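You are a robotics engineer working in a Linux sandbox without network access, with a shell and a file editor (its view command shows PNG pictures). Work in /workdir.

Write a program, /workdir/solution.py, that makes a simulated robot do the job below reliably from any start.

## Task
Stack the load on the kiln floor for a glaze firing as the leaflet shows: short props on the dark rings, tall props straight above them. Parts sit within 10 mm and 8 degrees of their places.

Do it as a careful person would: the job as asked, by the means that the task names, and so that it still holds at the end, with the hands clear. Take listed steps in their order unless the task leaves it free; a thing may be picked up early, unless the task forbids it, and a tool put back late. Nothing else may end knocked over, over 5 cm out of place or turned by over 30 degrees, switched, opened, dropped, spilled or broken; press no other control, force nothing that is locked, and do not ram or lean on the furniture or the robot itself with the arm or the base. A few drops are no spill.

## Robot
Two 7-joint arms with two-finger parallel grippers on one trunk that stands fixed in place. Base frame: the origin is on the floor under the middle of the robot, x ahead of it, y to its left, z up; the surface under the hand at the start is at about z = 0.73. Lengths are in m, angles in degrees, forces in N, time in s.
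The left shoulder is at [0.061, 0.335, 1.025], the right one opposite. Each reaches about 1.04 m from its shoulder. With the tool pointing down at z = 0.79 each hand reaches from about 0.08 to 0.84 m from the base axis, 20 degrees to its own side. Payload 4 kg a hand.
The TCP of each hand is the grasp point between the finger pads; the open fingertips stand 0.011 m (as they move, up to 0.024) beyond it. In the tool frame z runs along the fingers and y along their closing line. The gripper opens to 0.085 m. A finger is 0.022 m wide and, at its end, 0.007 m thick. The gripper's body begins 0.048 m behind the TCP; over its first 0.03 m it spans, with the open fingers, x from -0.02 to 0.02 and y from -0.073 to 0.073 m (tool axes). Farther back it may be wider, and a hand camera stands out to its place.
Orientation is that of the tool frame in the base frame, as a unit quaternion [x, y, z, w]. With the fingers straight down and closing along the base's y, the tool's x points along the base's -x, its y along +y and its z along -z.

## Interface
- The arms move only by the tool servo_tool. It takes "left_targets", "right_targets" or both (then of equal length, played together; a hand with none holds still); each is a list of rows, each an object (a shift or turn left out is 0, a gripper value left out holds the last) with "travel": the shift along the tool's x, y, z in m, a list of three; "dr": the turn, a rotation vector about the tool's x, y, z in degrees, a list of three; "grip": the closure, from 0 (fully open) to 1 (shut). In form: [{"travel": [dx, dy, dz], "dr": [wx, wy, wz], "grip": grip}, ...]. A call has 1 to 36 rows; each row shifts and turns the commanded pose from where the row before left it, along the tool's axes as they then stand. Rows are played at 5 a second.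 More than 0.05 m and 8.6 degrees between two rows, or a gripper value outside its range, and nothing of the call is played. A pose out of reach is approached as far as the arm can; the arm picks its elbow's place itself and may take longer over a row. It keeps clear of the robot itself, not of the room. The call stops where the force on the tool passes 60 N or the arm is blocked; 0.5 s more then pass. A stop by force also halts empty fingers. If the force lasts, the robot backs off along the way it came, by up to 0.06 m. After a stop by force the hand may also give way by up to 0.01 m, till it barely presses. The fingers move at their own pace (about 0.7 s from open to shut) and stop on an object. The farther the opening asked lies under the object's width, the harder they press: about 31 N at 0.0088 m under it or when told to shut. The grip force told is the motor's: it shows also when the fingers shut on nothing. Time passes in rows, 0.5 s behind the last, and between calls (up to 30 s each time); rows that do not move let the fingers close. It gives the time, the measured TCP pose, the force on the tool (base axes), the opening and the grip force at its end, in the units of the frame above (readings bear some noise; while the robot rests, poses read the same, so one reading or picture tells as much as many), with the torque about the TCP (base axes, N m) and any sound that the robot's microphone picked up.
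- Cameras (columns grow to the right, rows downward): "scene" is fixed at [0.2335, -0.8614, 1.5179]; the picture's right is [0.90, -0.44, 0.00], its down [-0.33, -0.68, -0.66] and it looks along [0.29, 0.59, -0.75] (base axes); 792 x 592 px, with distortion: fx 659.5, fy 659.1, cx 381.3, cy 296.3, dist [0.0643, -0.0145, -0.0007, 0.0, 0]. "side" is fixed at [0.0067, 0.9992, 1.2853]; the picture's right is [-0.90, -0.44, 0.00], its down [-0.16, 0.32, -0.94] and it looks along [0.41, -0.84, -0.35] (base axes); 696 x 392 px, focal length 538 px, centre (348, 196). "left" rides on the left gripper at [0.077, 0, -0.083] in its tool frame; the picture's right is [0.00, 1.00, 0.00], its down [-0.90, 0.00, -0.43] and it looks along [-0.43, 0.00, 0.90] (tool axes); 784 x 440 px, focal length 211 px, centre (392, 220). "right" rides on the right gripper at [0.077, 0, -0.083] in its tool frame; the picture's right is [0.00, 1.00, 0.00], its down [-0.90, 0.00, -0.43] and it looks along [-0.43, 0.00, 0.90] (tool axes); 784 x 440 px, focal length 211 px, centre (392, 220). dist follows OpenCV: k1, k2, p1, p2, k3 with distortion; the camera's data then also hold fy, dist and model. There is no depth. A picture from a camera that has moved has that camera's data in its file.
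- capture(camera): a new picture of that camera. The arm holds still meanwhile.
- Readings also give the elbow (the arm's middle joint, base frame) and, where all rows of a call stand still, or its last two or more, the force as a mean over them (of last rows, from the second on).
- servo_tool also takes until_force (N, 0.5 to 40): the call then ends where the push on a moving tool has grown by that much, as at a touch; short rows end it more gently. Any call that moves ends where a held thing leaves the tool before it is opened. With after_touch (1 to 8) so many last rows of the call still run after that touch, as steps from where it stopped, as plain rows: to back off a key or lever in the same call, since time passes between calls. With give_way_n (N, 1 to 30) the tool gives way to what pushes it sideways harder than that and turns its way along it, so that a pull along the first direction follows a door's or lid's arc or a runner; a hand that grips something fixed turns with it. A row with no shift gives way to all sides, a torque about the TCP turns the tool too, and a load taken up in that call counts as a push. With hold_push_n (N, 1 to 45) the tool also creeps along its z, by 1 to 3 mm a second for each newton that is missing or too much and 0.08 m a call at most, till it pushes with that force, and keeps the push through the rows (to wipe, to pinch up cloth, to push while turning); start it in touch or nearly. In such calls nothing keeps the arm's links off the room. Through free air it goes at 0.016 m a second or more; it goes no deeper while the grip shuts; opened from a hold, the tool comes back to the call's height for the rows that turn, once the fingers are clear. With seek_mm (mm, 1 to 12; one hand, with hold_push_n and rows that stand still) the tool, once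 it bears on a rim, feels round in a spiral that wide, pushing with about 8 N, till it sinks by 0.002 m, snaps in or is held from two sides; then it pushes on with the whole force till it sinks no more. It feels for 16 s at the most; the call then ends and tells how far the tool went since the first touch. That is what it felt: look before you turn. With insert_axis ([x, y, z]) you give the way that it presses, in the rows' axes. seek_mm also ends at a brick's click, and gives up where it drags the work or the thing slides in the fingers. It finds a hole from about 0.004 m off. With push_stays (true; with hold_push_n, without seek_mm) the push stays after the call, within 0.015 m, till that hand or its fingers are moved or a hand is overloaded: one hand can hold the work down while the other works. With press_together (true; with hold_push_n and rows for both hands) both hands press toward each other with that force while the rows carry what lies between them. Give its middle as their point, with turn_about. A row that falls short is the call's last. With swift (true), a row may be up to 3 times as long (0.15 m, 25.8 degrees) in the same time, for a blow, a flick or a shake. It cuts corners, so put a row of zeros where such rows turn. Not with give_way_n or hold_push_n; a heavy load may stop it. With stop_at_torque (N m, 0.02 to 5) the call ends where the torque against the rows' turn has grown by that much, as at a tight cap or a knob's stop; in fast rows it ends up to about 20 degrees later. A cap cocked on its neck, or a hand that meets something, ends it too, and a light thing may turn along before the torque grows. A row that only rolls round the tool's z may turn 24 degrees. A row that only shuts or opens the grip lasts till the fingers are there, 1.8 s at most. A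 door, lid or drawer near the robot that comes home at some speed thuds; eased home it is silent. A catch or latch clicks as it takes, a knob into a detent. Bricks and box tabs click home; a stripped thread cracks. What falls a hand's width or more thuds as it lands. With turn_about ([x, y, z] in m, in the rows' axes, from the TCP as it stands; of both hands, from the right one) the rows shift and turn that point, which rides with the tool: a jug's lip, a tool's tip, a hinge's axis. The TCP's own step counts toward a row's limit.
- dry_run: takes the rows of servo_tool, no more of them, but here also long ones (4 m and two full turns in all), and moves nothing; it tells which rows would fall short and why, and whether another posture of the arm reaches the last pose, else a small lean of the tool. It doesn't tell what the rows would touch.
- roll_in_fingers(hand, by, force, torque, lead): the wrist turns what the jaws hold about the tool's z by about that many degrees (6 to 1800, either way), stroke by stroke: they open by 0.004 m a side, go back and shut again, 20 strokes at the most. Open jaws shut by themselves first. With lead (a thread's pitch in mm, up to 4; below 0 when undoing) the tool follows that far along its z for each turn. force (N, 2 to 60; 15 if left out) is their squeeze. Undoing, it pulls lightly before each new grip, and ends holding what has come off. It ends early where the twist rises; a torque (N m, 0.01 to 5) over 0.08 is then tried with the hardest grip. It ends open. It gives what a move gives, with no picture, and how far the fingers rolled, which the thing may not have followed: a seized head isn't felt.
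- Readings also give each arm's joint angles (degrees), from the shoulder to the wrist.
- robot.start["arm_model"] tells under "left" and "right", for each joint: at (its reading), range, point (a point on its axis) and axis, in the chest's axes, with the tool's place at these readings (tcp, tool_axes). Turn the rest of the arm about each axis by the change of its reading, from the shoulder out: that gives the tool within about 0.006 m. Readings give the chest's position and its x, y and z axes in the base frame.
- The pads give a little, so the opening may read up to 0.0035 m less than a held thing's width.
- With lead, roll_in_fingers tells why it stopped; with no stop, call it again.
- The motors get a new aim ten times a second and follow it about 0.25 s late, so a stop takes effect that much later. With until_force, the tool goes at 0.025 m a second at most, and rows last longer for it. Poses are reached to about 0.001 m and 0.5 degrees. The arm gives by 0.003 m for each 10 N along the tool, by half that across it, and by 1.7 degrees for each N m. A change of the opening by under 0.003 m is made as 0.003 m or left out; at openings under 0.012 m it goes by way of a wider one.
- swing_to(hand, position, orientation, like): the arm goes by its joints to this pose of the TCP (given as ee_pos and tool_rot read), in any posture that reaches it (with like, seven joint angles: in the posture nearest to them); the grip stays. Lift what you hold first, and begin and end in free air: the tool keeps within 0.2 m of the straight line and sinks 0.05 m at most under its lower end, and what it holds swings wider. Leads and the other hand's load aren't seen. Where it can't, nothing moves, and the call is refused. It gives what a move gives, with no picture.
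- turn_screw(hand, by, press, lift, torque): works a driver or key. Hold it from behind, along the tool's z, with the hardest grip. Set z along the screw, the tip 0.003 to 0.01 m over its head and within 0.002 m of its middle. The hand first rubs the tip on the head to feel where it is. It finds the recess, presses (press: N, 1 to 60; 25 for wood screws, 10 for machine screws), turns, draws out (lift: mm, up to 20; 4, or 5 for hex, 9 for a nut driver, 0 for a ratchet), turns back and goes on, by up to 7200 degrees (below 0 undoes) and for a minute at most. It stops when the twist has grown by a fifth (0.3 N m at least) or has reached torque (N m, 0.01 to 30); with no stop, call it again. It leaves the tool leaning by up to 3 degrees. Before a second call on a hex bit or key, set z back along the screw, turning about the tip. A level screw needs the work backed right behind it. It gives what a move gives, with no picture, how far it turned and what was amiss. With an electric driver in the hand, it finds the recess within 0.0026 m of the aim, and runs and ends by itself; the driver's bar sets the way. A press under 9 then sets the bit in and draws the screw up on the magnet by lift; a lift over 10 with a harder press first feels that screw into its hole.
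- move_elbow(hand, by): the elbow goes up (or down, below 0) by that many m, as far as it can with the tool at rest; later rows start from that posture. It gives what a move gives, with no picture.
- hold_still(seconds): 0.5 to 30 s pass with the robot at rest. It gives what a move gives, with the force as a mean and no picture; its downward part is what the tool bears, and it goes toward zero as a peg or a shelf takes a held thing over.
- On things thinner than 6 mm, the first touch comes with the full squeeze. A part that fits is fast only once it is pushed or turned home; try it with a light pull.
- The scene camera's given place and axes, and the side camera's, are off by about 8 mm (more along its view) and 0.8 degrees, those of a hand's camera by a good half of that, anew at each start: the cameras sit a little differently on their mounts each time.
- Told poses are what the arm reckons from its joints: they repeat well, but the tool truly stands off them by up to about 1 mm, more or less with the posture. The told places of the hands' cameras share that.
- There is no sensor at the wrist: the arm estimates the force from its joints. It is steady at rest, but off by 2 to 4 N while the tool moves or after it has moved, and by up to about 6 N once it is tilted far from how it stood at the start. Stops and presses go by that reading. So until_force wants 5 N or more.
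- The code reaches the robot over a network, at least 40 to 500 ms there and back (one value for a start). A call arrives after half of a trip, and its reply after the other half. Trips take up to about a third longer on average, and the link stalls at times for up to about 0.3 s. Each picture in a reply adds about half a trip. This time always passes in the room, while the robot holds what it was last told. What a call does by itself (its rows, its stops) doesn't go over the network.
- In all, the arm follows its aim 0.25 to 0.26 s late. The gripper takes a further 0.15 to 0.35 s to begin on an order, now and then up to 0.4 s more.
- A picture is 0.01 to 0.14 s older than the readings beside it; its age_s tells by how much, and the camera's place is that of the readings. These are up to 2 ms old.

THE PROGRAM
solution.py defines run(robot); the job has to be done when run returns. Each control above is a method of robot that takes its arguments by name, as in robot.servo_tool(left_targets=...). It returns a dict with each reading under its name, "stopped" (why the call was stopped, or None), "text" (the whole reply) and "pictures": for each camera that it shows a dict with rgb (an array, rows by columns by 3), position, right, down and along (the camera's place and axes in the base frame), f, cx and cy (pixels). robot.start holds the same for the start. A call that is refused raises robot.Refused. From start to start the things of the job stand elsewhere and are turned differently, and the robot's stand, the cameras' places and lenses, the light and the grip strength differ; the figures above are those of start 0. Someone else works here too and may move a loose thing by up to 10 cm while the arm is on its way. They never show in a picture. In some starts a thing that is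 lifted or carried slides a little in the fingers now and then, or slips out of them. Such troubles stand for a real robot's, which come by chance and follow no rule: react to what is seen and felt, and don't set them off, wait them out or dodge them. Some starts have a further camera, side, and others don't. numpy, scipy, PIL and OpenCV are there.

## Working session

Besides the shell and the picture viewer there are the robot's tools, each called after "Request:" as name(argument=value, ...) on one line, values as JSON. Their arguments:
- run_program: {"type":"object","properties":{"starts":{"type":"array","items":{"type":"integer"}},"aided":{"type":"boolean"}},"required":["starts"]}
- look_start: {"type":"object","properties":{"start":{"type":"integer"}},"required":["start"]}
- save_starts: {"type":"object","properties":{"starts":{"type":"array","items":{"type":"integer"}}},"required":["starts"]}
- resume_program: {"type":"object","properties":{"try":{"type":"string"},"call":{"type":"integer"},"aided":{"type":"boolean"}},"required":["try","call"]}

Start 0 reads:
t: 0.0
left_ee_pos: [0.4481, 0.1068, 1.0418]
left_tool_rot: [-0.002, 1.0, -0.001, 0.001]
left_contact_force: [0.0, 0.0, 0.0]
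left_ft_torque: [0.0, 0.0, 0.0]
left_finger_gap: 0.0853
left_grip_force: 0.0
left_joint angles: [13.4, 21.4, -24.0, 82.7, 8.7, 77.5, 142.1]
left_elbow: [0.208, 0.3011, 1.4169]
right_ee_pos: [0.4647, -0.2823, 1.0973]
right_tool_rot: [0.0, 1.0, 0.0, 0.0]
right_contact_force: [0.0, 0.0, 0.0]
right_ft_torque: [0.0, 0.0, 0.0]
right_finger_gap: 0.0853
right_grip_force: 0.0
right_joint angles: [-40.4, 33.8, -84.2, 80.7, 33.7, 94.5, 140.3]
right_elbow: [0.2269, -0.486, 1.378]
chest position: [0.0001, 0.0002, 1.025]
chest axes: [[1.0, 0.0004, 0.0], [-0.0004, 1.0, 0.0], [0.0, 0.0, 1.0]]
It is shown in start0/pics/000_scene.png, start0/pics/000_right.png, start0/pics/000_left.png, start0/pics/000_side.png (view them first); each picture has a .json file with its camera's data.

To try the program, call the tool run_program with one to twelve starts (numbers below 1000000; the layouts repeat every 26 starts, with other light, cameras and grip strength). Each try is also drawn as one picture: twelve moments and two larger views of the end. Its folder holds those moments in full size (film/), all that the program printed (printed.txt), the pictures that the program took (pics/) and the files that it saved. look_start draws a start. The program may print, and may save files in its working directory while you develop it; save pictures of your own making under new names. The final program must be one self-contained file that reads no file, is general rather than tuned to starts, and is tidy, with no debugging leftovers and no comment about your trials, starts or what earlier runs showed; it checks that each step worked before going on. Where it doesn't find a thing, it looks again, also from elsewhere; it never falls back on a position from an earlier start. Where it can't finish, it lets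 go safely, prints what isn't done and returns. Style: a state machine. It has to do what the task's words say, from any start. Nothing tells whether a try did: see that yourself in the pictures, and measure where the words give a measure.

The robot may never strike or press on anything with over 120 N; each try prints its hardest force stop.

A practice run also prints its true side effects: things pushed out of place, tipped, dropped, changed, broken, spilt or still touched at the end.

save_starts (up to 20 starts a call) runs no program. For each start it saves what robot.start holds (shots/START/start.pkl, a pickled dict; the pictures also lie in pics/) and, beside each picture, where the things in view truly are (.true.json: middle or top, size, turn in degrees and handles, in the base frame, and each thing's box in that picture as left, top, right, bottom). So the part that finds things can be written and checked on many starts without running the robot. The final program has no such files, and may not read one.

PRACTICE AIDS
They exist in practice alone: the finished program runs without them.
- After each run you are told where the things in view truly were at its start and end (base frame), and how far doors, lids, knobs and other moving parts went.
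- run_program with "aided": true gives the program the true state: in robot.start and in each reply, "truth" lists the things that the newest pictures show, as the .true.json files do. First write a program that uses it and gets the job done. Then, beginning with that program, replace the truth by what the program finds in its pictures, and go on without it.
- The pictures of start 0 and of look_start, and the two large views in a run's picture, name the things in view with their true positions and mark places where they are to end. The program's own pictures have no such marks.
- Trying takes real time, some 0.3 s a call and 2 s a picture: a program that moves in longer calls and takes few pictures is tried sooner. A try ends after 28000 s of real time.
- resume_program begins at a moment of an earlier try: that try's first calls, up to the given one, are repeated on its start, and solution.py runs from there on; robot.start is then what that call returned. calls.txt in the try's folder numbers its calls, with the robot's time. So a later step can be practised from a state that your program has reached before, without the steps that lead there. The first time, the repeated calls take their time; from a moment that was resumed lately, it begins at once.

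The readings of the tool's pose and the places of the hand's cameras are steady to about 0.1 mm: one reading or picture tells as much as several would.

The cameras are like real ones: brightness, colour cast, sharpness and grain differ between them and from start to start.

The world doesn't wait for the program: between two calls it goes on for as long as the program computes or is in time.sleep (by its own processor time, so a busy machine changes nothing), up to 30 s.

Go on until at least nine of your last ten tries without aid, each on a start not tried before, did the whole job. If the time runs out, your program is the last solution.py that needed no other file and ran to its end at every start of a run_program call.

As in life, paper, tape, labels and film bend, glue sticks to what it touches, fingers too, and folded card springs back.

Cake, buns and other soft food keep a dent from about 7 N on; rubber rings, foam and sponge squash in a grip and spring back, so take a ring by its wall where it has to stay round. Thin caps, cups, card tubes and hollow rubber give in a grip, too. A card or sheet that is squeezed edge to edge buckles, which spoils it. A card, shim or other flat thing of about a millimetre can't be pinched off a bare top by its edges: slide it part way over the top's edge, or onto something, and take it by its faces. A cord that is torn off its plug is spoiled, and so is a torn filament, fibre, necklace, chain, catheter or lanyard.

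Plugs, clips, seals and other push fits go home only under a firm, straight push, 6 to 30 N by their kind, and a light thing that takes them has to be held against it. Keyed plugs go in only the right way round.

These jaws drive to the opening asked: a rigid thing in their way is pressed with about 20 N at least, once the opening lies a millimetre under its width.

```bash
cd /workdir; ls -laR . | head -50; for f in start0/pics/*.json; do echo $f; cat $f; echo; done; nproc; python3 -c "import cv2, scipy, numpy; print(cv2.__version__, scipy.__version__, numpy.__version__)"; python3 --version
```

```text
.:
total 16
drwxr-xr-x  4 agent agent 4096 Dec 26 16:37 .
drwxr-xr-x 22 root  root  4096 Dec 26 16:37 ..
drwxr-xr-x  2 agent agent 4096 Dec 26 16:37 pics
drwxr-xr-x  3 agent agent 4096 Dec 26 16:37 start0

./pics:
total 8
drwxr-xr-x 2 agent agent 4096 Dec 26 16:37 .
drwxr-xr-x 4 agent agent 4096 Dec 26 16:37 ..

./start0:
total 12
drwxr-xr-x 3 agent agent 4096 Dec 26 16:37 .
drwxr-xr-x 4 agent agent 4096 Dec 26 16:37 ..
drwxr-xr-x 2 agent agent 4096 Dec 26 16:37 pics

./start0/pics:
total 2000
drwxr-xr-x 2 agent agent   4096 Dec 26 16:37 .
drwxr-xr-x 3 agent agent   4096 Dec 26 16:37 ..
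-rw-r--r-- 1 agent agent    197 Jan  1  1970 000_left.json
-rw-r--r-- 1 agent agent 551395 Jan  1  1970 000_left.png
-rw-r--r-- 1 agent agent    196 Jan  1  1970 000_right.json
-rw-r--r-- 1 agent agent 476936 Jan  1  1970 000_right.png
-rw-r--r-- 1 agent agent    270 Jan  1  1970 000_scene.json
-rw-r--r-- 1 agent agent 607718 Jan  1  1970 000_scene.png
-rw-r--r-- 1 agent agent    198 Jan  1  1970 000_side.json
-rw-r--r-- 1 agent agent 379930 Jan  1  1970 000_side.png
start0/pics/000_left.json
{"position": [0.3702, 0.1068, 1.1243], "right": [-0.0022, 1.0, -0.0014], "down": [0.9018, 0.0026, 0.4321], "along": [0.4321, -0.0003, -0.9018], "f": 211.3, "cx": 392.0, "cy": 220.0, "age_s": 0.089}
start0/pics/000_right.json
{"position": [0.3876, -0.2836, 1.181], "right": [0.0015, 1.0, 0.0002], "down": [0.9024, -0.0015, 0.4308], "along": [0.4308, -0.0004, -0.9024], "f": 211.3, "cx": 392.0, "cy": 220.0, "age_s": 0.101}
start0/pics/000_scene.json
{"position": [0.2335, -0.8614, 1.5179], "right": [0.8984, -0.4392, 0.0], "down": [-0.33, -0.675, -0.66], "along": [0.2899, 0.5929, -0.7513], "f": 659.5, "cx": 381.3, "cy": 296.3, "fy": 659.1, "dist": [0.0643, -0.0145, -0.0007, 0.0, 0], "model": "radial", "age_s": 0.112}
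start0/pics/000_side.json
{"position": [0.0067, 0.9992, 1.2853], "right": [-0.8986, -0.4389, 0.0], "down": [-0.1556, 0.3186, -0.935], "along": [0.4104, -0.8402, -0.3545], "f": 538.5, "cx": 348.0, "cy": 196.0, "age_s": 0.119}
2
4.12.0 1.16.1 2.3.5
Python 3.13.15
```

View /workdir/start0/pics/000_scene.png

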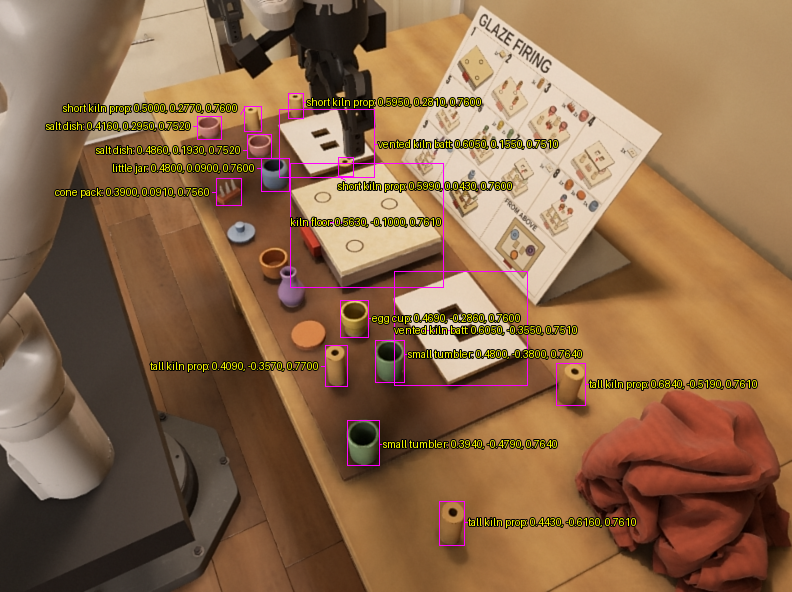

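View /workdir/start0/pics/000_right.png

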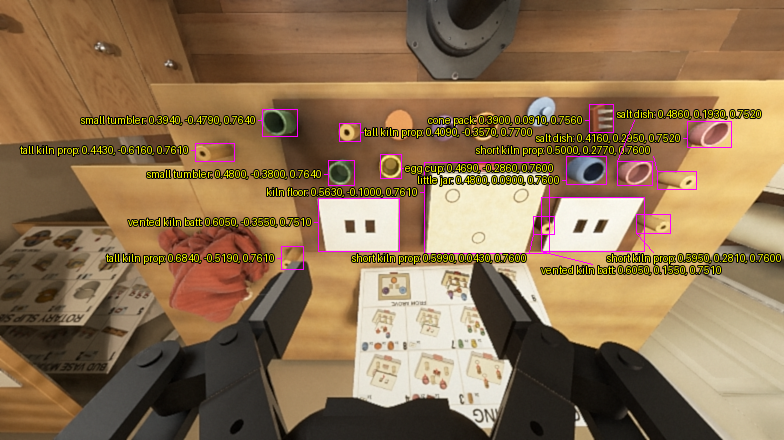

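View /workdir/start0/pics/000_left.png

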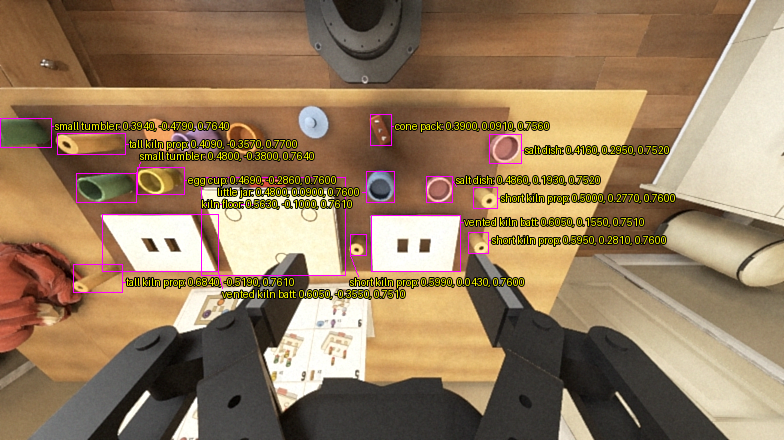

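View /workdir/start0/pics/000_side.png

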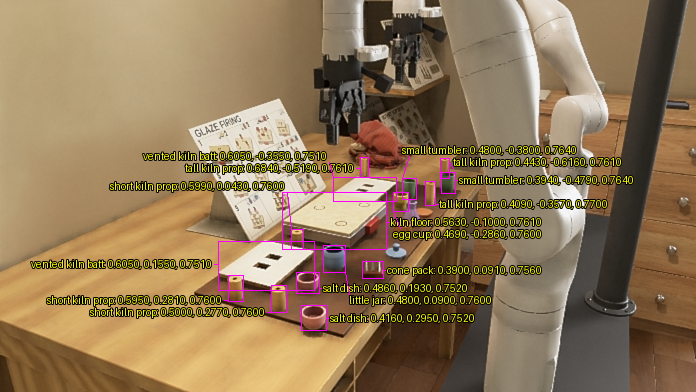

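Request:
save_starts(starts=[0,1,2,3,4,5,6,7,8,9,10,11,12,13,14,15,16,17,18,19])

```text
shots/0: start.pkl, pics/000_scene.true.json, pics/000_right.true.json, pics/000_left.true.json, pics/000_side.true.json
shots/1: start.pkl, pics/000_scene.true.json, pics/000_right.true.json, pics/000_left.true.json, pics/000_side.true.json
shots/2: start.pkl, pics/000_scene.true.json, pics/000_right.true.json, pics/000_left.true.json, pics/000_side.true.json
shots/3: start.pkl, pics/000_scene.true.json, pics/000_right.true.json, pics/000_left.true.json, pics/000_side.true.json
shots/4: start.pkl, pics/000_scene.true.json, pics/000_right.true.json, pics/000_left.true.json, pics/000_side.true.json
shots/5: start.pkl, pics/000_scene.true.json, pics/000_right.true.json, pics/000_left.true.json, pics/000_side.true.json
shots/6: start.pkl, pics/000_scene.true.json, pics/000_right.true.json, pics/000_left.true.json, pics/000_side.true.json
shots/7: start.pkl, pics/000_scene.true.json, pics/000_right.true.json, pics/000_left.true.json, pics/000_side.true.json
shots/8: start.pkl, pics/000_scene.true.json, pics/000_right.true.json, pics/000_left.true.json, pics/000_side.true.json
shots/9: start.pkl, pics/000_scene.true.json, pics/000_right.true.json, pics/000_left.true.json, pics/000_side.true.json
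shots/10: start.pkl, pics/000_scene.true.json, pics/000_right.true.json, pics/000_left.true.json, pics/000_side.true.json
shots/11: start.pkl, pics/000_scene.true.json, pics/000_right.true.json, pics/000_left.true.json, pics/000_side.true.json
shots/12: start.pkl, pics/000_scene.true.json, pics/000_right.true.json, pics/000_left.true.json, pics/000_side.true.json
shots/13: start.pkl, pics/000_scene.true.json, pics/000_right.true.json, pics/000_left.true.json, pics/000_side.true.json
shots/14: start.pkl, pics/000_scene.true.json, pics/000_right.true.json, pics/000_left.true.json, pics/000_side.true.json
shots/15: start.pkl, pics/000_scene.true.json, pics/000_right.true.json, pics/000_left.true.json, pics/000_side.true.json
shots/16: start.pkl, pics/000_scene.true.json, pics/000_right.true.json, pics/000_left.true.json, pics/000_side.true.json
shots/17: start.pkl, pics/000_scene.true.json, pics/000_right.true.json, pics/000_left.true.json, pics/000_side.true.json
shots/18: start.pkl, pics/000_scene.true.json, pics/000_right.true.json, pics/000_left.true.json, pics/000_side.true.json
shots/19: start.pkl, pics/000_scene.true.json, pics/000_right.true.json, pics/000_left.true.json, pics/000_side.true.json
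```

```bash
cd /workdir; ls shots/0 shots/0/pics; cat shots/0/pics/000_scene.true.json; python3 -c "
import pickle
d=pickle.load(open('shots/0/start.pkl','rb'))
for k,v in d.items():
    if k=='pictures':
        for c,p in v.items(): print(c,{a:(b.shape if a=='rgb' else b) for a,b in p.items()})
    else: print(k,v)
"
```

```text
shots/0:
pics
start.pkl

shots/0/pics:
000_left.json
000_left.png
000_left.true.json
000_right.json
000_right.png
000_right.true.json
000_scene.json
000_scene.png
000_scene.true.json
000_side.json
000_side.png
000_side.true.json
{"time_s": 0.0, "things": [{"name": "kiln floor", "centre": [0.563, -0.1, 0.761], "size": [0.22, 0.194, 0.045], "yaw": -90.0, "tilt": 0, "foot_top_z": [0.739, 0.784], "box": [290, 163, 443, 287]}, {"name": "short kiln prop", "centre": [0.595, 0.281, 0.76], "size": [0.026, 0.026, 0.042], "yaw": 114.0, "tilt": 0, "foot_top_z": [0.739, 0.781], "box": [288, 93, 303, 118]}, {"name": "short kiln prop", "centre": [0.5, 0.277, 0.76], "size": [0.026, 0.026, 0.042], "yaw": 127.0, "tilt": 0, "foot_top_z": [0.739, 0.781], "box": [244, 106, 261, 131]}, {"name": "short kiln prop", "centre": [0.599, 0.043, 0.76], "size": [0.026, 0.026, 0.042], "yaw": 8.0, "tilt": 0, "foot_top_z": [0.739, 0.781], "box": [338, 157, 353, 176]}, {"name": "vented kiln batt", "centre": [0.605, 0.155, 0.751], "size": [0.17, 0.13, 0.009], "yaw": -90.0, "tilt": 0, "foot_top_z": [0.747, 0.756], "box": [279, 109, 374, 177]}, {"name": "tall kiln prop", "centre": [0.443, -0.616, 0.761], "size": [0.026, 0.026, 0.062], "yaw": -114.0, "tilt": 0, "foot_top_z": [0.73, 0.792], "box": [439, 501, 464, 545]}, {"name": "tall kiln prop", "centre": [0.409, -0.357, 0.77], "size": [0.026, 0.026, 0.062], "yaw": 71.0, "tilt": 0, "foot_top_z": [0.739, 0.801], "box": [325, 345, 347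, 386]}, {"name": "tall kiln prop", "centre": [0.684, -0.519, 0.761], "size": [0.026, 0.026, 0.062], "yaw": 37.0, "tilt": 0, "foot_top_z": [0.73, 0.792], "box": [556, 363, 585, 405]}, {"name": "vented kiln batt", "centre": [0.605, -0.355, 0.751], "size": [0.17, 0.13, 0.009], "yaw": -90.0, "tilt": 0, "foot_top_z": [0.747, 0.756], "box": [394, 271, 527, 385]}, {"name": "salt dish", "centre": [0.416, 0.295, 0.752], "size": [0.044, 0.044, 0.026], "yaw": -89.0, "tilt": 0, "foot_top_z": [0.739, 0.765], "box": [197, 116, 221, 139]}, {"name": "small tumbler", "centre": [0.394, -0.479, 0.764], "size": [0.04, 0.04, 0.05], "yaw": 40.0, "tilt": 0, "foot_top_z": [0.739, 0.789], "box": [347, 420, 379, 465]}, {"name": "salt dish", "centre": [0.486, 0.193, 0.752], "size": [0.044, 0.044, 0.026], "yaw": 13.0, "tilt": 0, "foot_top_z": [0.739, 0.765], "box": [247, 134, 271, 158]}, {"name": "small tumbler", "centre": [0.48, -0.38, 0.764], "size": [0.04, 0.04, 0.05], "yaw": -90.0, "tilt": 0, "foot_top_z": [0.739, 0.789], "box": [375, 340, 404, 382]}, {"name": "cone pack", "centre": [0.39, 0.091, 0.756], "size": [0.044, 0.02, 0.035], "yaw": -156.0, "tilt": 0, "foot_top_z": [0.739, 0.774], "box": [216, 178, 241, 205]}, {"name": "egg cup", "centre": [0.469, -0.286, 0.76], "size": [0.04, 0.04, 0.042], "yaw": -46.0, "tilt": 0, "foot_top_z": [0.739, 0.781], "box": [340, 300, 368, 337]}, {"name": "little jar", "centre": [0.48, 0.09, 0.76], "size": [0.048, 0.048, 0.042], "yaw": -90.0, "tilt": 0, "foot_top_z": [0.739, 0.781], "box": [261, 158, 289, 191]}]}stopped None
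text t: 0.0
left_ee_pos: [0.4481, 0.1068, 1.0418]
left_tool_rot: [-0.002, 1.0, -0.001, 0.001]
left_contact_force: [0.0, 0.0, 0.0]
left_ft_torque: [0.0, 0.0, 0.0]
left_finger_gap: 0.0853
left_grip_force: 0.0
left_joint angles: [13.4, 21.4, -24.0, 82.7, 8.7, 77.5, 142.1]
left_elbow: [0.208, 0.3011, 1.4169]
right_ee_pos: [0.4647, -0.2823, 1.0973]
right_tool_rot: [0.0, 1.0, 0.0, 0.0]
right_contact_force: [0.0, 0.0, 0.0]
right_ft_torque: [0.0, 0.0, 0.0]
right_finger_gap: 0.0853
right_grip_force: 0.0
right_joint angles: [-40.4, 33.8, -84.2, 80.7, 33.7, 94.5, 140.3]
right_elbow: [0.2269, -0.486, 1.378]
chest position: [0.0001, 0.0002, 1.025]
chest axes: [[1.0, 0.0004, 0.0], [-0.0004, 1.0, 0.0], [0.0, 0.0, 1.0]]
t 0.0
left_ee_pos [0.4481, 0.1068, 1.0418]
left_tool_rot [-0.002, 1.0, -0.001, 0.001]
left_contact_force [0.0, 0.0, 0.0]
left_ft_torque [0.0, 0.0, 0.0]
left_finger_gap 0.0853
left_grip_force 0.0
left_joint angles [13.4, 21.4, -24.0, 82.7, 8.7, 77.5, 142.1]
left_elbow [0.208, 0.3011, 1.4169]
right_ee_pos [0.4647, -0.2823, 1.0973]
right_tool_rot [0.0, 1.0, 0.0, 0.0]
right_contact_force [0.0, 0.0, 0.0]
right_ft_torque [0.0, 0.0, 0.0]
right_finger_gap 0.0853
right_grip_force 0.0
right_joint angles [-40.4, 33.8, -84.2, 80.7, 33.7, 94.5, 140.3]
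right_elbow [0.2269, -0.486, 1.378]
chest position [0.0001, 0.0002, 1.025]
chest axes [[1.0, 0.0004, 0.0], [-0.0004, 1.0, 0.0], [0.0, 0.0, 1.0]]
scene {'position': array([ 0.2335, -0.8614,  1.5179]), 'right': array([ 0.8984, -0.4392,  0.    ]), 'down': array([-0.33 , -0.675, -0.66 ]), 'along': array([ 0.2899,  0.5929, -0.7513]), 'f': 659.5, 'cx': 381.3, 'cy': 296.3, 'fy': 659.1, 'dist': array([ 0.0643, -0.0145, -0.0007,  0.    ,  0.    ]), 'model': 'radial', 'age_s': 0.112, 'rgb': (592, 792, 3)}
right {'position': array([ 0.3876, -0.2836,  1.181 ]), 'right': array([1.5e-03, 1.0e+00, 2.0e-04]), 'down': array([ 0.9024, -0.0015,  0.4308]), 'along': array([ 4.308e-01, -4.000e-04, -9.024e-01]), 'f': 211.3, 'cx': 392.0, 'cy': 220.0, 'age_s': 0.101, 'rgb': (440, 784, 3)}
left {'position': array([0.3702, 0.1068, 1.1243]), 'right': array([-0.0022,  1.    , -0.0014]), 'down': array([0.9018, 0.0026, 0.4321]), 'along': array([ 4.321e-01, -3.000e-04, -9.018e-01]), 'f': 211.3, 'cx': 392.0, 'cy': 220.0, 'age_s': 0.089, 'rgb': (440, 784, 3)}
side {'position': array([0.0067, 0.9992, 1.2853]), 'right': array([-0.8986, -0.4389,  0.    ]), 'down': array([-0.1556,  0.3186, -0.935 ]), 'along': array([ 0.4104, -0.8402, -0.3545]), 'f': 538.5, 'cx': 348.0, 'cy': 196.0, 'age_s': 0.119, 'rgb': (392, 696, 3)}
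arm_model {'left': {'at': [13.4, 21.43, -23.98, 82.75, 8.75, 77.53, 142.06], 'range': [[-175.0, 175.0], [-126.0, 126.0], [-175.0, 175.0], [2.0, 145.0], [-175.0, 175.0], [-117.0, 117.0], [-175.0, 175.0]], 'point': [[0.06, 0.33, -0.1284], [0.0612, 0.3352, 0.0], [0.1375, 0.3236, 0.1958], [0.2086, 0.3007, 0.3926], [0.3658, 0.1709, 0.349], [0.4475, 0.1074, 0.3264], [0.4478, 0.107, 0.159]], 'axis': [[0.0, 0.0, -1.0], [0.2317, 0.9728, 0.0], [0.3554, -0.0847, 0.9309], [0.5797, 0.8012, -0.1485], [0.7723, -0.5983, -0.2136], [0.6125, 0.7905, 0.0001], [0.002, -0.0014, -1.0]], 'slides': [False, False, False, False, False, False, False], 'tcp': [0.448, 0.1068, 0.0169], 'tool_axes': [[-1.0, -0.0029, -0.002], [-0.0029, 1.0, -0.0014], [0.002, -0.0014, -1.0]]}, 'right': {'at': [-40.41, 33.75, -84.22, 80.68, 33.67, 94.52, 140.34], 'range': [[-175.0, 175.0], [-126.0, 126.0], [-175.0, 175.0], [2.0, 145.0], [-175.0, 175.0], [-117.0, 117.0], [-175.0, 175.0]], 'point': [[0.06, -0.33, -0.1284], [0.0565, -0.3341, 0.0], [0.1414, -0.4147, 0.1749], [0.2268, -0.4866, 0.3534], [0.3832, -0.3502, 0.3734], [0.4645, -0.2828, 0.3819], [0.4644, -0.2825, 0.2144]], 'axis': [[0.0, 0.0, 1.0], [0.6483, 0.7614, 0.0], [-0.423, 0.3602, -0.8315], [-0.5645, 0.613, 0.5528], [-0.768, -0.6356, -0.0794], [-0.6376, 0.7704, 0.0001], [-0.0004, -0.0004, 1.0]], 'slides': [False, False, False, False, False, False, False], 'tcp': [0.4645, -0.2825, 0.0724], 'tool_axes': [[-1.0, 0.0008, -0.0004], [0.0008, 1.0, 0.0004], [0.0004, 0.0004, -1.0]]}}
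```

Request:
save_starts(starts=[20,21,22,23,24,25,26,27,28,29,30,31,32,33,34,35,36,37,38,39])

```text
shots/20: start.pkl, pics/000_scene.true.json, pics/000_right.true.json, pics/000_left.true.json, pics/000_side.true.json
shots/21: start.pkl, pics/000_scene.true.json, pics/000_right.true.json, pics/000_left.true.json, pics/000_side.true.json
shots/22: start.pkl, pics/000_scene.true.json, pics/000_right.true.json, pics/000_left.true.json, pics/000_side.true.json
shots/23: start.pkl, pics/000_scene.true.json, pics/000_right.true.json, pics/000_left.true.json, pics/000_side.true.json
shots/24: start.pkl, pics/000_scene.true.json, pics/000_right.true.json, pics/000_left.true.json, pics/000_side.true.json
shots/25: start.pkl, pics/000_scene.true.json, pics/000_right.true.json, pics/000_left.true.json, pics/000_side.true.json
shots/26: start.pkl, pics/000_scene.true.json, pics/000_right.true.json, pics/000_left.true.json, pics/000_side.true.json
shots/27: start.pkl, pics/000_scene.true.json, pics/000_right.true.json, pics/000_left.true.json, pics/000_side.true.json
shots/28: start.pkl, pics/000_scene.true.json, pics/000_right.true.json, pics/000_left.true.json, pics/000_side.true.json
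shots/29: start.pkl, pics/000_scene.true.json, pics/000_right.true.json, pics/000_left.true.json, pics/000_side.true.json
shots/30: start.pkl, pics/000_scene.true.json, pics/000_right.true.json, pics/000_left.true.json, pics/000_side.true.json
shots/31: start.pkl, pics/000_scene.true.json, pics/000_right.true.json, pics/000_left.true.json, pics/000_side.true.json
shots/32: start.pkl, pics/000_scene.true.json, pics/000_right.true.json, pics/000_left.true.json, pics/000_side.true.json
shots/33: start.pkl, pics/000_scene.true.json, pics/000_right.true.json, pics/000_left.true.json, pics/000_side.true.json
shots/34: start.pkl, pics/000_scene.true.json, pics/000_right.true.json, pics/000_left.true.json, pics/000_side.true.json
shots/35: start.pkl, pics/000_scene.true.json, pics/000_right.true.json, pics/000_left.true.json, pics/000_side.true.json
shots/36: start.pkl, pics/000_scene.true.json, pics/000_right.true.json, pics/000_left.true.json, pics/000_side.true.json
shots/37: start.pkl, pics/000_scene.true.json, pics/000_right.true.json, pics/000_left.true.json, pics/000_side.true.json
shots/38: start.pkl, pics/000_scene.true.json, pics/000_right.true.json, pics/000_left.true.json, pics/000_side.true.json
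shots/39: start.pkl, pics/000_scene.true.json, pics/000_right.true.json, pics/000_left.true.json, pics/000_side.true.json
```

```bash
cd /workdir; mkdir -p dev view; cat > dev/mont.py <<'E'
import pickle, numpy as np, cv2, sys
ims=[]
for s in range(28):
    d=pickle.load(open(f'shots/{s}/start.pkl','rb'))
    im=d['pictures']['scene']['rgb'][:,:,::-1].copy()
    print(s, list(d['pictures']), im.shape, d['pictures']['scene']['position'], d['pictures']['scene']['along'], d['left_ee_pos'], d['right_ee_pos'], d['chest position'], d['pictures']['left']['rgb'].shape, d['pictures']['left']['f'])
    im=cv2.resize(im,(660,493))
    cv2.putText(im,str(s),(5,25),0,1,(0,255,0),2)
    ims.append(im)
for k in range(0,24,6):
    cv2.imwrite(f'view/m{k}.png',np.vstack([np.hstack(ims[k+i*3:k+i*3+3]) for i in range(2)]))
E
python3 dev/mont.py
```

```text
0 ['scene', 'right', 'left', 'side'] (592, 792, 3) [ 0.2335 -0.8614  1.5179] [ 0.2899  0.5929 -0.7513] [0.4481, 0.1068, 1.0418] [0.4647, -0.2823, 1.0973] [0.0001, 0.0002, 1.025] (440, 784, 3) 211.3
1 ['scene', 'right', 'left', 'side'] (592, 792, 3) [0.168  0.8401 1.3948] [ 0.2174 -0.7394 -0.6372] [0.4587, 0.291, 1.0337] [0.5326, -0.1054, 1.0167] [-0.0, 0.0, 1.0249] (440, 784, 3) 211.3
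2 ['scene', 'right', 'left', 'side'] (592, 792, 3) [ 0.3059 -0.7537  1.4693] [ 0.1921  0.6535 -0.7321] [0.5176, 0.1657, 1.0401] [0.4811, -0.2532, 1.0431] [0.0001, -0.0, 1.0249] (440, 784, 3) 211.3
3 ['scene', 'right', 'left', 'side'] (592, 792, 3) [0.5954 0.9087 1.7699] [-0.1653 -0.6822 -0.7122] [0.5416, 0.0389, 1.0944] [0.4522, -0.3016, 1.0914] [-0.0, 0.0001, 1.0249] (440, 784, 3) 211.3
4 ['scene', 'right', 'left', 'side'] (592, 792, 3) [-0.2752 -0.9988  2.1646] [ 0.3524  0.4985 -0.792 ] [0.4514, 0.0873, 1.0384] [0.5087, -0.3666, 1.0395] [0.0, -0.0, 1.0249] (440, 784, 3) 211.3
5 ['scene', 'right', 'left', 'side'] (592, 792, 3) [0.3283 0.5689 1.523 ] [ 0.1262 -0.6388 -0.759 ] [0.4537, 0.0784, 1.0812] [0.485, -0.3407, 1.0326] [-0.0001, -0.0001, 1.0246] (440, 784, 3) 211.3
6 ['scene', 'right', 'left', 'side'] (592, 792, 3) [ 0.0504 -0.8847  1.4047] [ 0.4773  0.6393 -0.6029] [0.5368, 0.0841, 1.0093] [0.4416, -0.3156, 1.0594] [-0.0, 0.0001, 1.0247] (440, 784, 3) 211.3
7 ['scene', 'right', 'left', 'side'] (592, 792, 3) [ 0.8906 -0.5927  1.4678] [-0.5055  0.535  -0.677 ] [0.522, 0.1514, 1.0367] [0.4121, -0.203, 1.0968] [-0.0001, 0.0001, 1.0248] (440, 784, 3) 211.3
8 ['scene', 'right', 'left', 'side'] (592, 792, 3) [0.068  0.7116 1.4956] [ 0.466  -0.5882 -0.661 ] [0.4099, 0.2086, 1.1031] [0.5241, -0.1418, 1.0192] [-0.0003, -0.0001, 1.0247] (440, 784, 3) 211.3
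9 ['scene', 'right', 'left', 'side'] (592, 792, 3) [ 0.8632 -0.4863  1.6404] [-0.4243  0.3735 -0.8249] [0.5332, 0.1052, 1.0088] [0.4536, -0.2995, 1.1009] [0.0001, -0.0001, 1.0248] (440, 784, 3) 211.3
10 ['scene', 'right', 'left', 'side'] (592, 792, 3) [0.0256 0.9686 1.6585] [ 0.2837 -0.6949 -0.6608] [0.4391, 0.1377, 1.0543] [0.5002, -0.2121, 1.0307] [-0.0, -0.0, 1.0248] (440, 784, 3) 211.3
11 ['scene', 'right', 'left', 'side'] (592, 792, 3) [ 0.9015 -0.5989  1.4617] [-0.5277  0.5148 -0.6757] [0.5162, 0.1689, 1.0105] [0.4179, -0.1917, 1.0904] [-0.0001, 0.0, 1.0248] (440, 784, 3) 211.3
12 ['scene', 'right', 'left', 'side'] (592, 792, 3) [ 0.1494 -0.8772  1.4185] [ 0.2546  0.7302 -0.634 ] [0.4472, 0.1065, 1.0324] [0.5054, -0.2817, 1.049] [-0.0, -0.0001, 1.0248] (440, 784, 3) 211.3
13 ['scene', 'right', 'left', 'side'] (592, 792, 3) [ 0.3413 -0.7433  1.4595] [ 0.1163  0.7169 -0.6874] [0.5332, 0.3294, 1.0002] [0.524, -0.1421, 1.0079] [-0.0001, 0.0001, 1.0249] (440, 784, 3) 211.3
14 ['scene', 'right', 'left', 'side'] (592, 792, 3) [0.2325 0.8058 1.4167] [ 0.2379 -0.7266 -0.6445] [0.4857, 0.2423, 1.0635] [0.5206, -0.1535, 1.0038] [-0.0001, 0.0001, 1.0249] (440, 784, 3) 211.3
15 ['scene', 'right', 'left', 'side'] (592, 792, 3) [0.951  0.4054 1.6511] [-0.5049 -0.3723 -0.7787] [0.5073, 0.1943, 1.0375] [0.4885, -0.2373, 1.0242] [-0.0, 0.0, 1.0247] (440, 784, 3) 211.3
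16 ['scene', 'right', 'left', 'side'] (592, 792, 3) [ 0.2741 -1.1253  1.6131] [ 0.1359  0.7547 -0.6419] [0.5332, 0.103, 1.015] [0.4692, -0.2744, 1.0929] [0.0001, 0.0, 1.0249] (440, 784, 3) 211.3
17 ['scene', 'right', 'left', 'side'] (592, 792, 3) [0.2497 0.7924 1.3995] [ 0.1645 -0.7426 -0.6492] [0.4889, 0.2367, 1.0319] [0.5205, -0.1545, 1.0319] [0.0, 0.0, 1.0246] (440, 784, 3) 211.3
18 ['scene', 'right', 'left', 'side'] (592, 792, 3) [0.2304 0.6328 1.4939] [ 0.2344 -0.6591 -0.7146] [0.4559, 0.0621, 1.1066] [0.4953, -0.3276, 1.0197] [0.0, -0.0001, 1.0248] (440, 784, 3) 211.3
19 ['scene', 'right', 'left', 'side'] (592, 792, 3) [0.8182 0.6243 1.6549] [-0.3636 -0.4892 -0.7928] [0.4567, 0.2945, 1.0612] [0.5178, -0.1652, 1.029] [-0.0, -0.0, 1.0248] (440, 784, 3) 211.3
20 ['scene', 'right', 'left', 'side'] (592, 792, 3) [0.2592 0.8926 1.418 ] [ 0.2045 -0.7431 -0.6371] [0.4955, 0.2231, 1.0247] [0.504, -0.2031, 1.0112] [-0.0001, -0.0001, 1.0247] (440, 784, 3) 211.3
21 ['scene', 'right', 'left', 'side'] (592, 792, 3) [0.1087 0.8337 1.4146] [ 0.3448 -0.6834 -0.6435] [0.4548, 0.2988, 1.0475] [0.434, -0.1524, 1.0847] [-0.0002, 0.0, 1.0248] (440, 784, 3) 211.3
22 ['scene', 'right', 'left', 'side'] (592, 792, 3) [0.2846 0.6682 1.4072] [ 0.2042 -0.721  -0.6622] [0.4515, 0.0866, 1.0409] [0.4768, -0.261, 1.0273] [-0.0001, 0.0001, 1.0248] (440, 784, 3) 211.3
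23 ['scene', 'right', 'left', 'side'] (592, 792, 3) [0.0668 1.0529 1.6203] [ 0.2284 -0.7614 -0.6067] [0.4398, 0.1343, 1.0674] [0.4739, -0.2666, 1.0862] [0.0001, -0.0001, 1.0249] (440, 784, 3) 211.3
24 ['scene', 'right', 'left', 'side'] (592, 792, 3) [0.1976 0.7689 1.4411] [ 0.2478 -0.7117 -0.6574] [0.5118, 0.1828, 1.0486] [0.4846, -0.2458, 1.0625] [0.0, -0.0, 1.0249] (440, 784, 3) 211.3
25 ['scene', 'right', 'left', 'side'] (592, 792, 3) [0.7976 0.9398 1.6257] [-0.3173 -0.6981 -0.6418] [0.4102, 0.2074, 1.0932] [0.4898, -0.2345, 1.0232] [0.0, 0.0, 1.0248] (440, 784, 3) 211.3
26 ['scene', 'right', 'left', 'side'] (592, 792, 3) [ 0.0507 -0.7864  1.4969] [ 0.4895  0.5391 -0.6854] [0.5263, 0.1358, 1.0217] [0.5145, -0.4641, 1.0316] [-0.0001, 0.0002, 1.0247] (440, 784, 3) 211.3
27 ['scene', 'right', 'left', 'side'] (592, 792, 3) [-0.1801 -0.3424  1.5823] [ 0.5288  0.4349 -0.7289] [0.4616, 0.2863, 1.0512] [0.4481, -0.1029, 1.0731] [0.0001, -0.0, 1.0249] (440, 784, 3) 211.3
```

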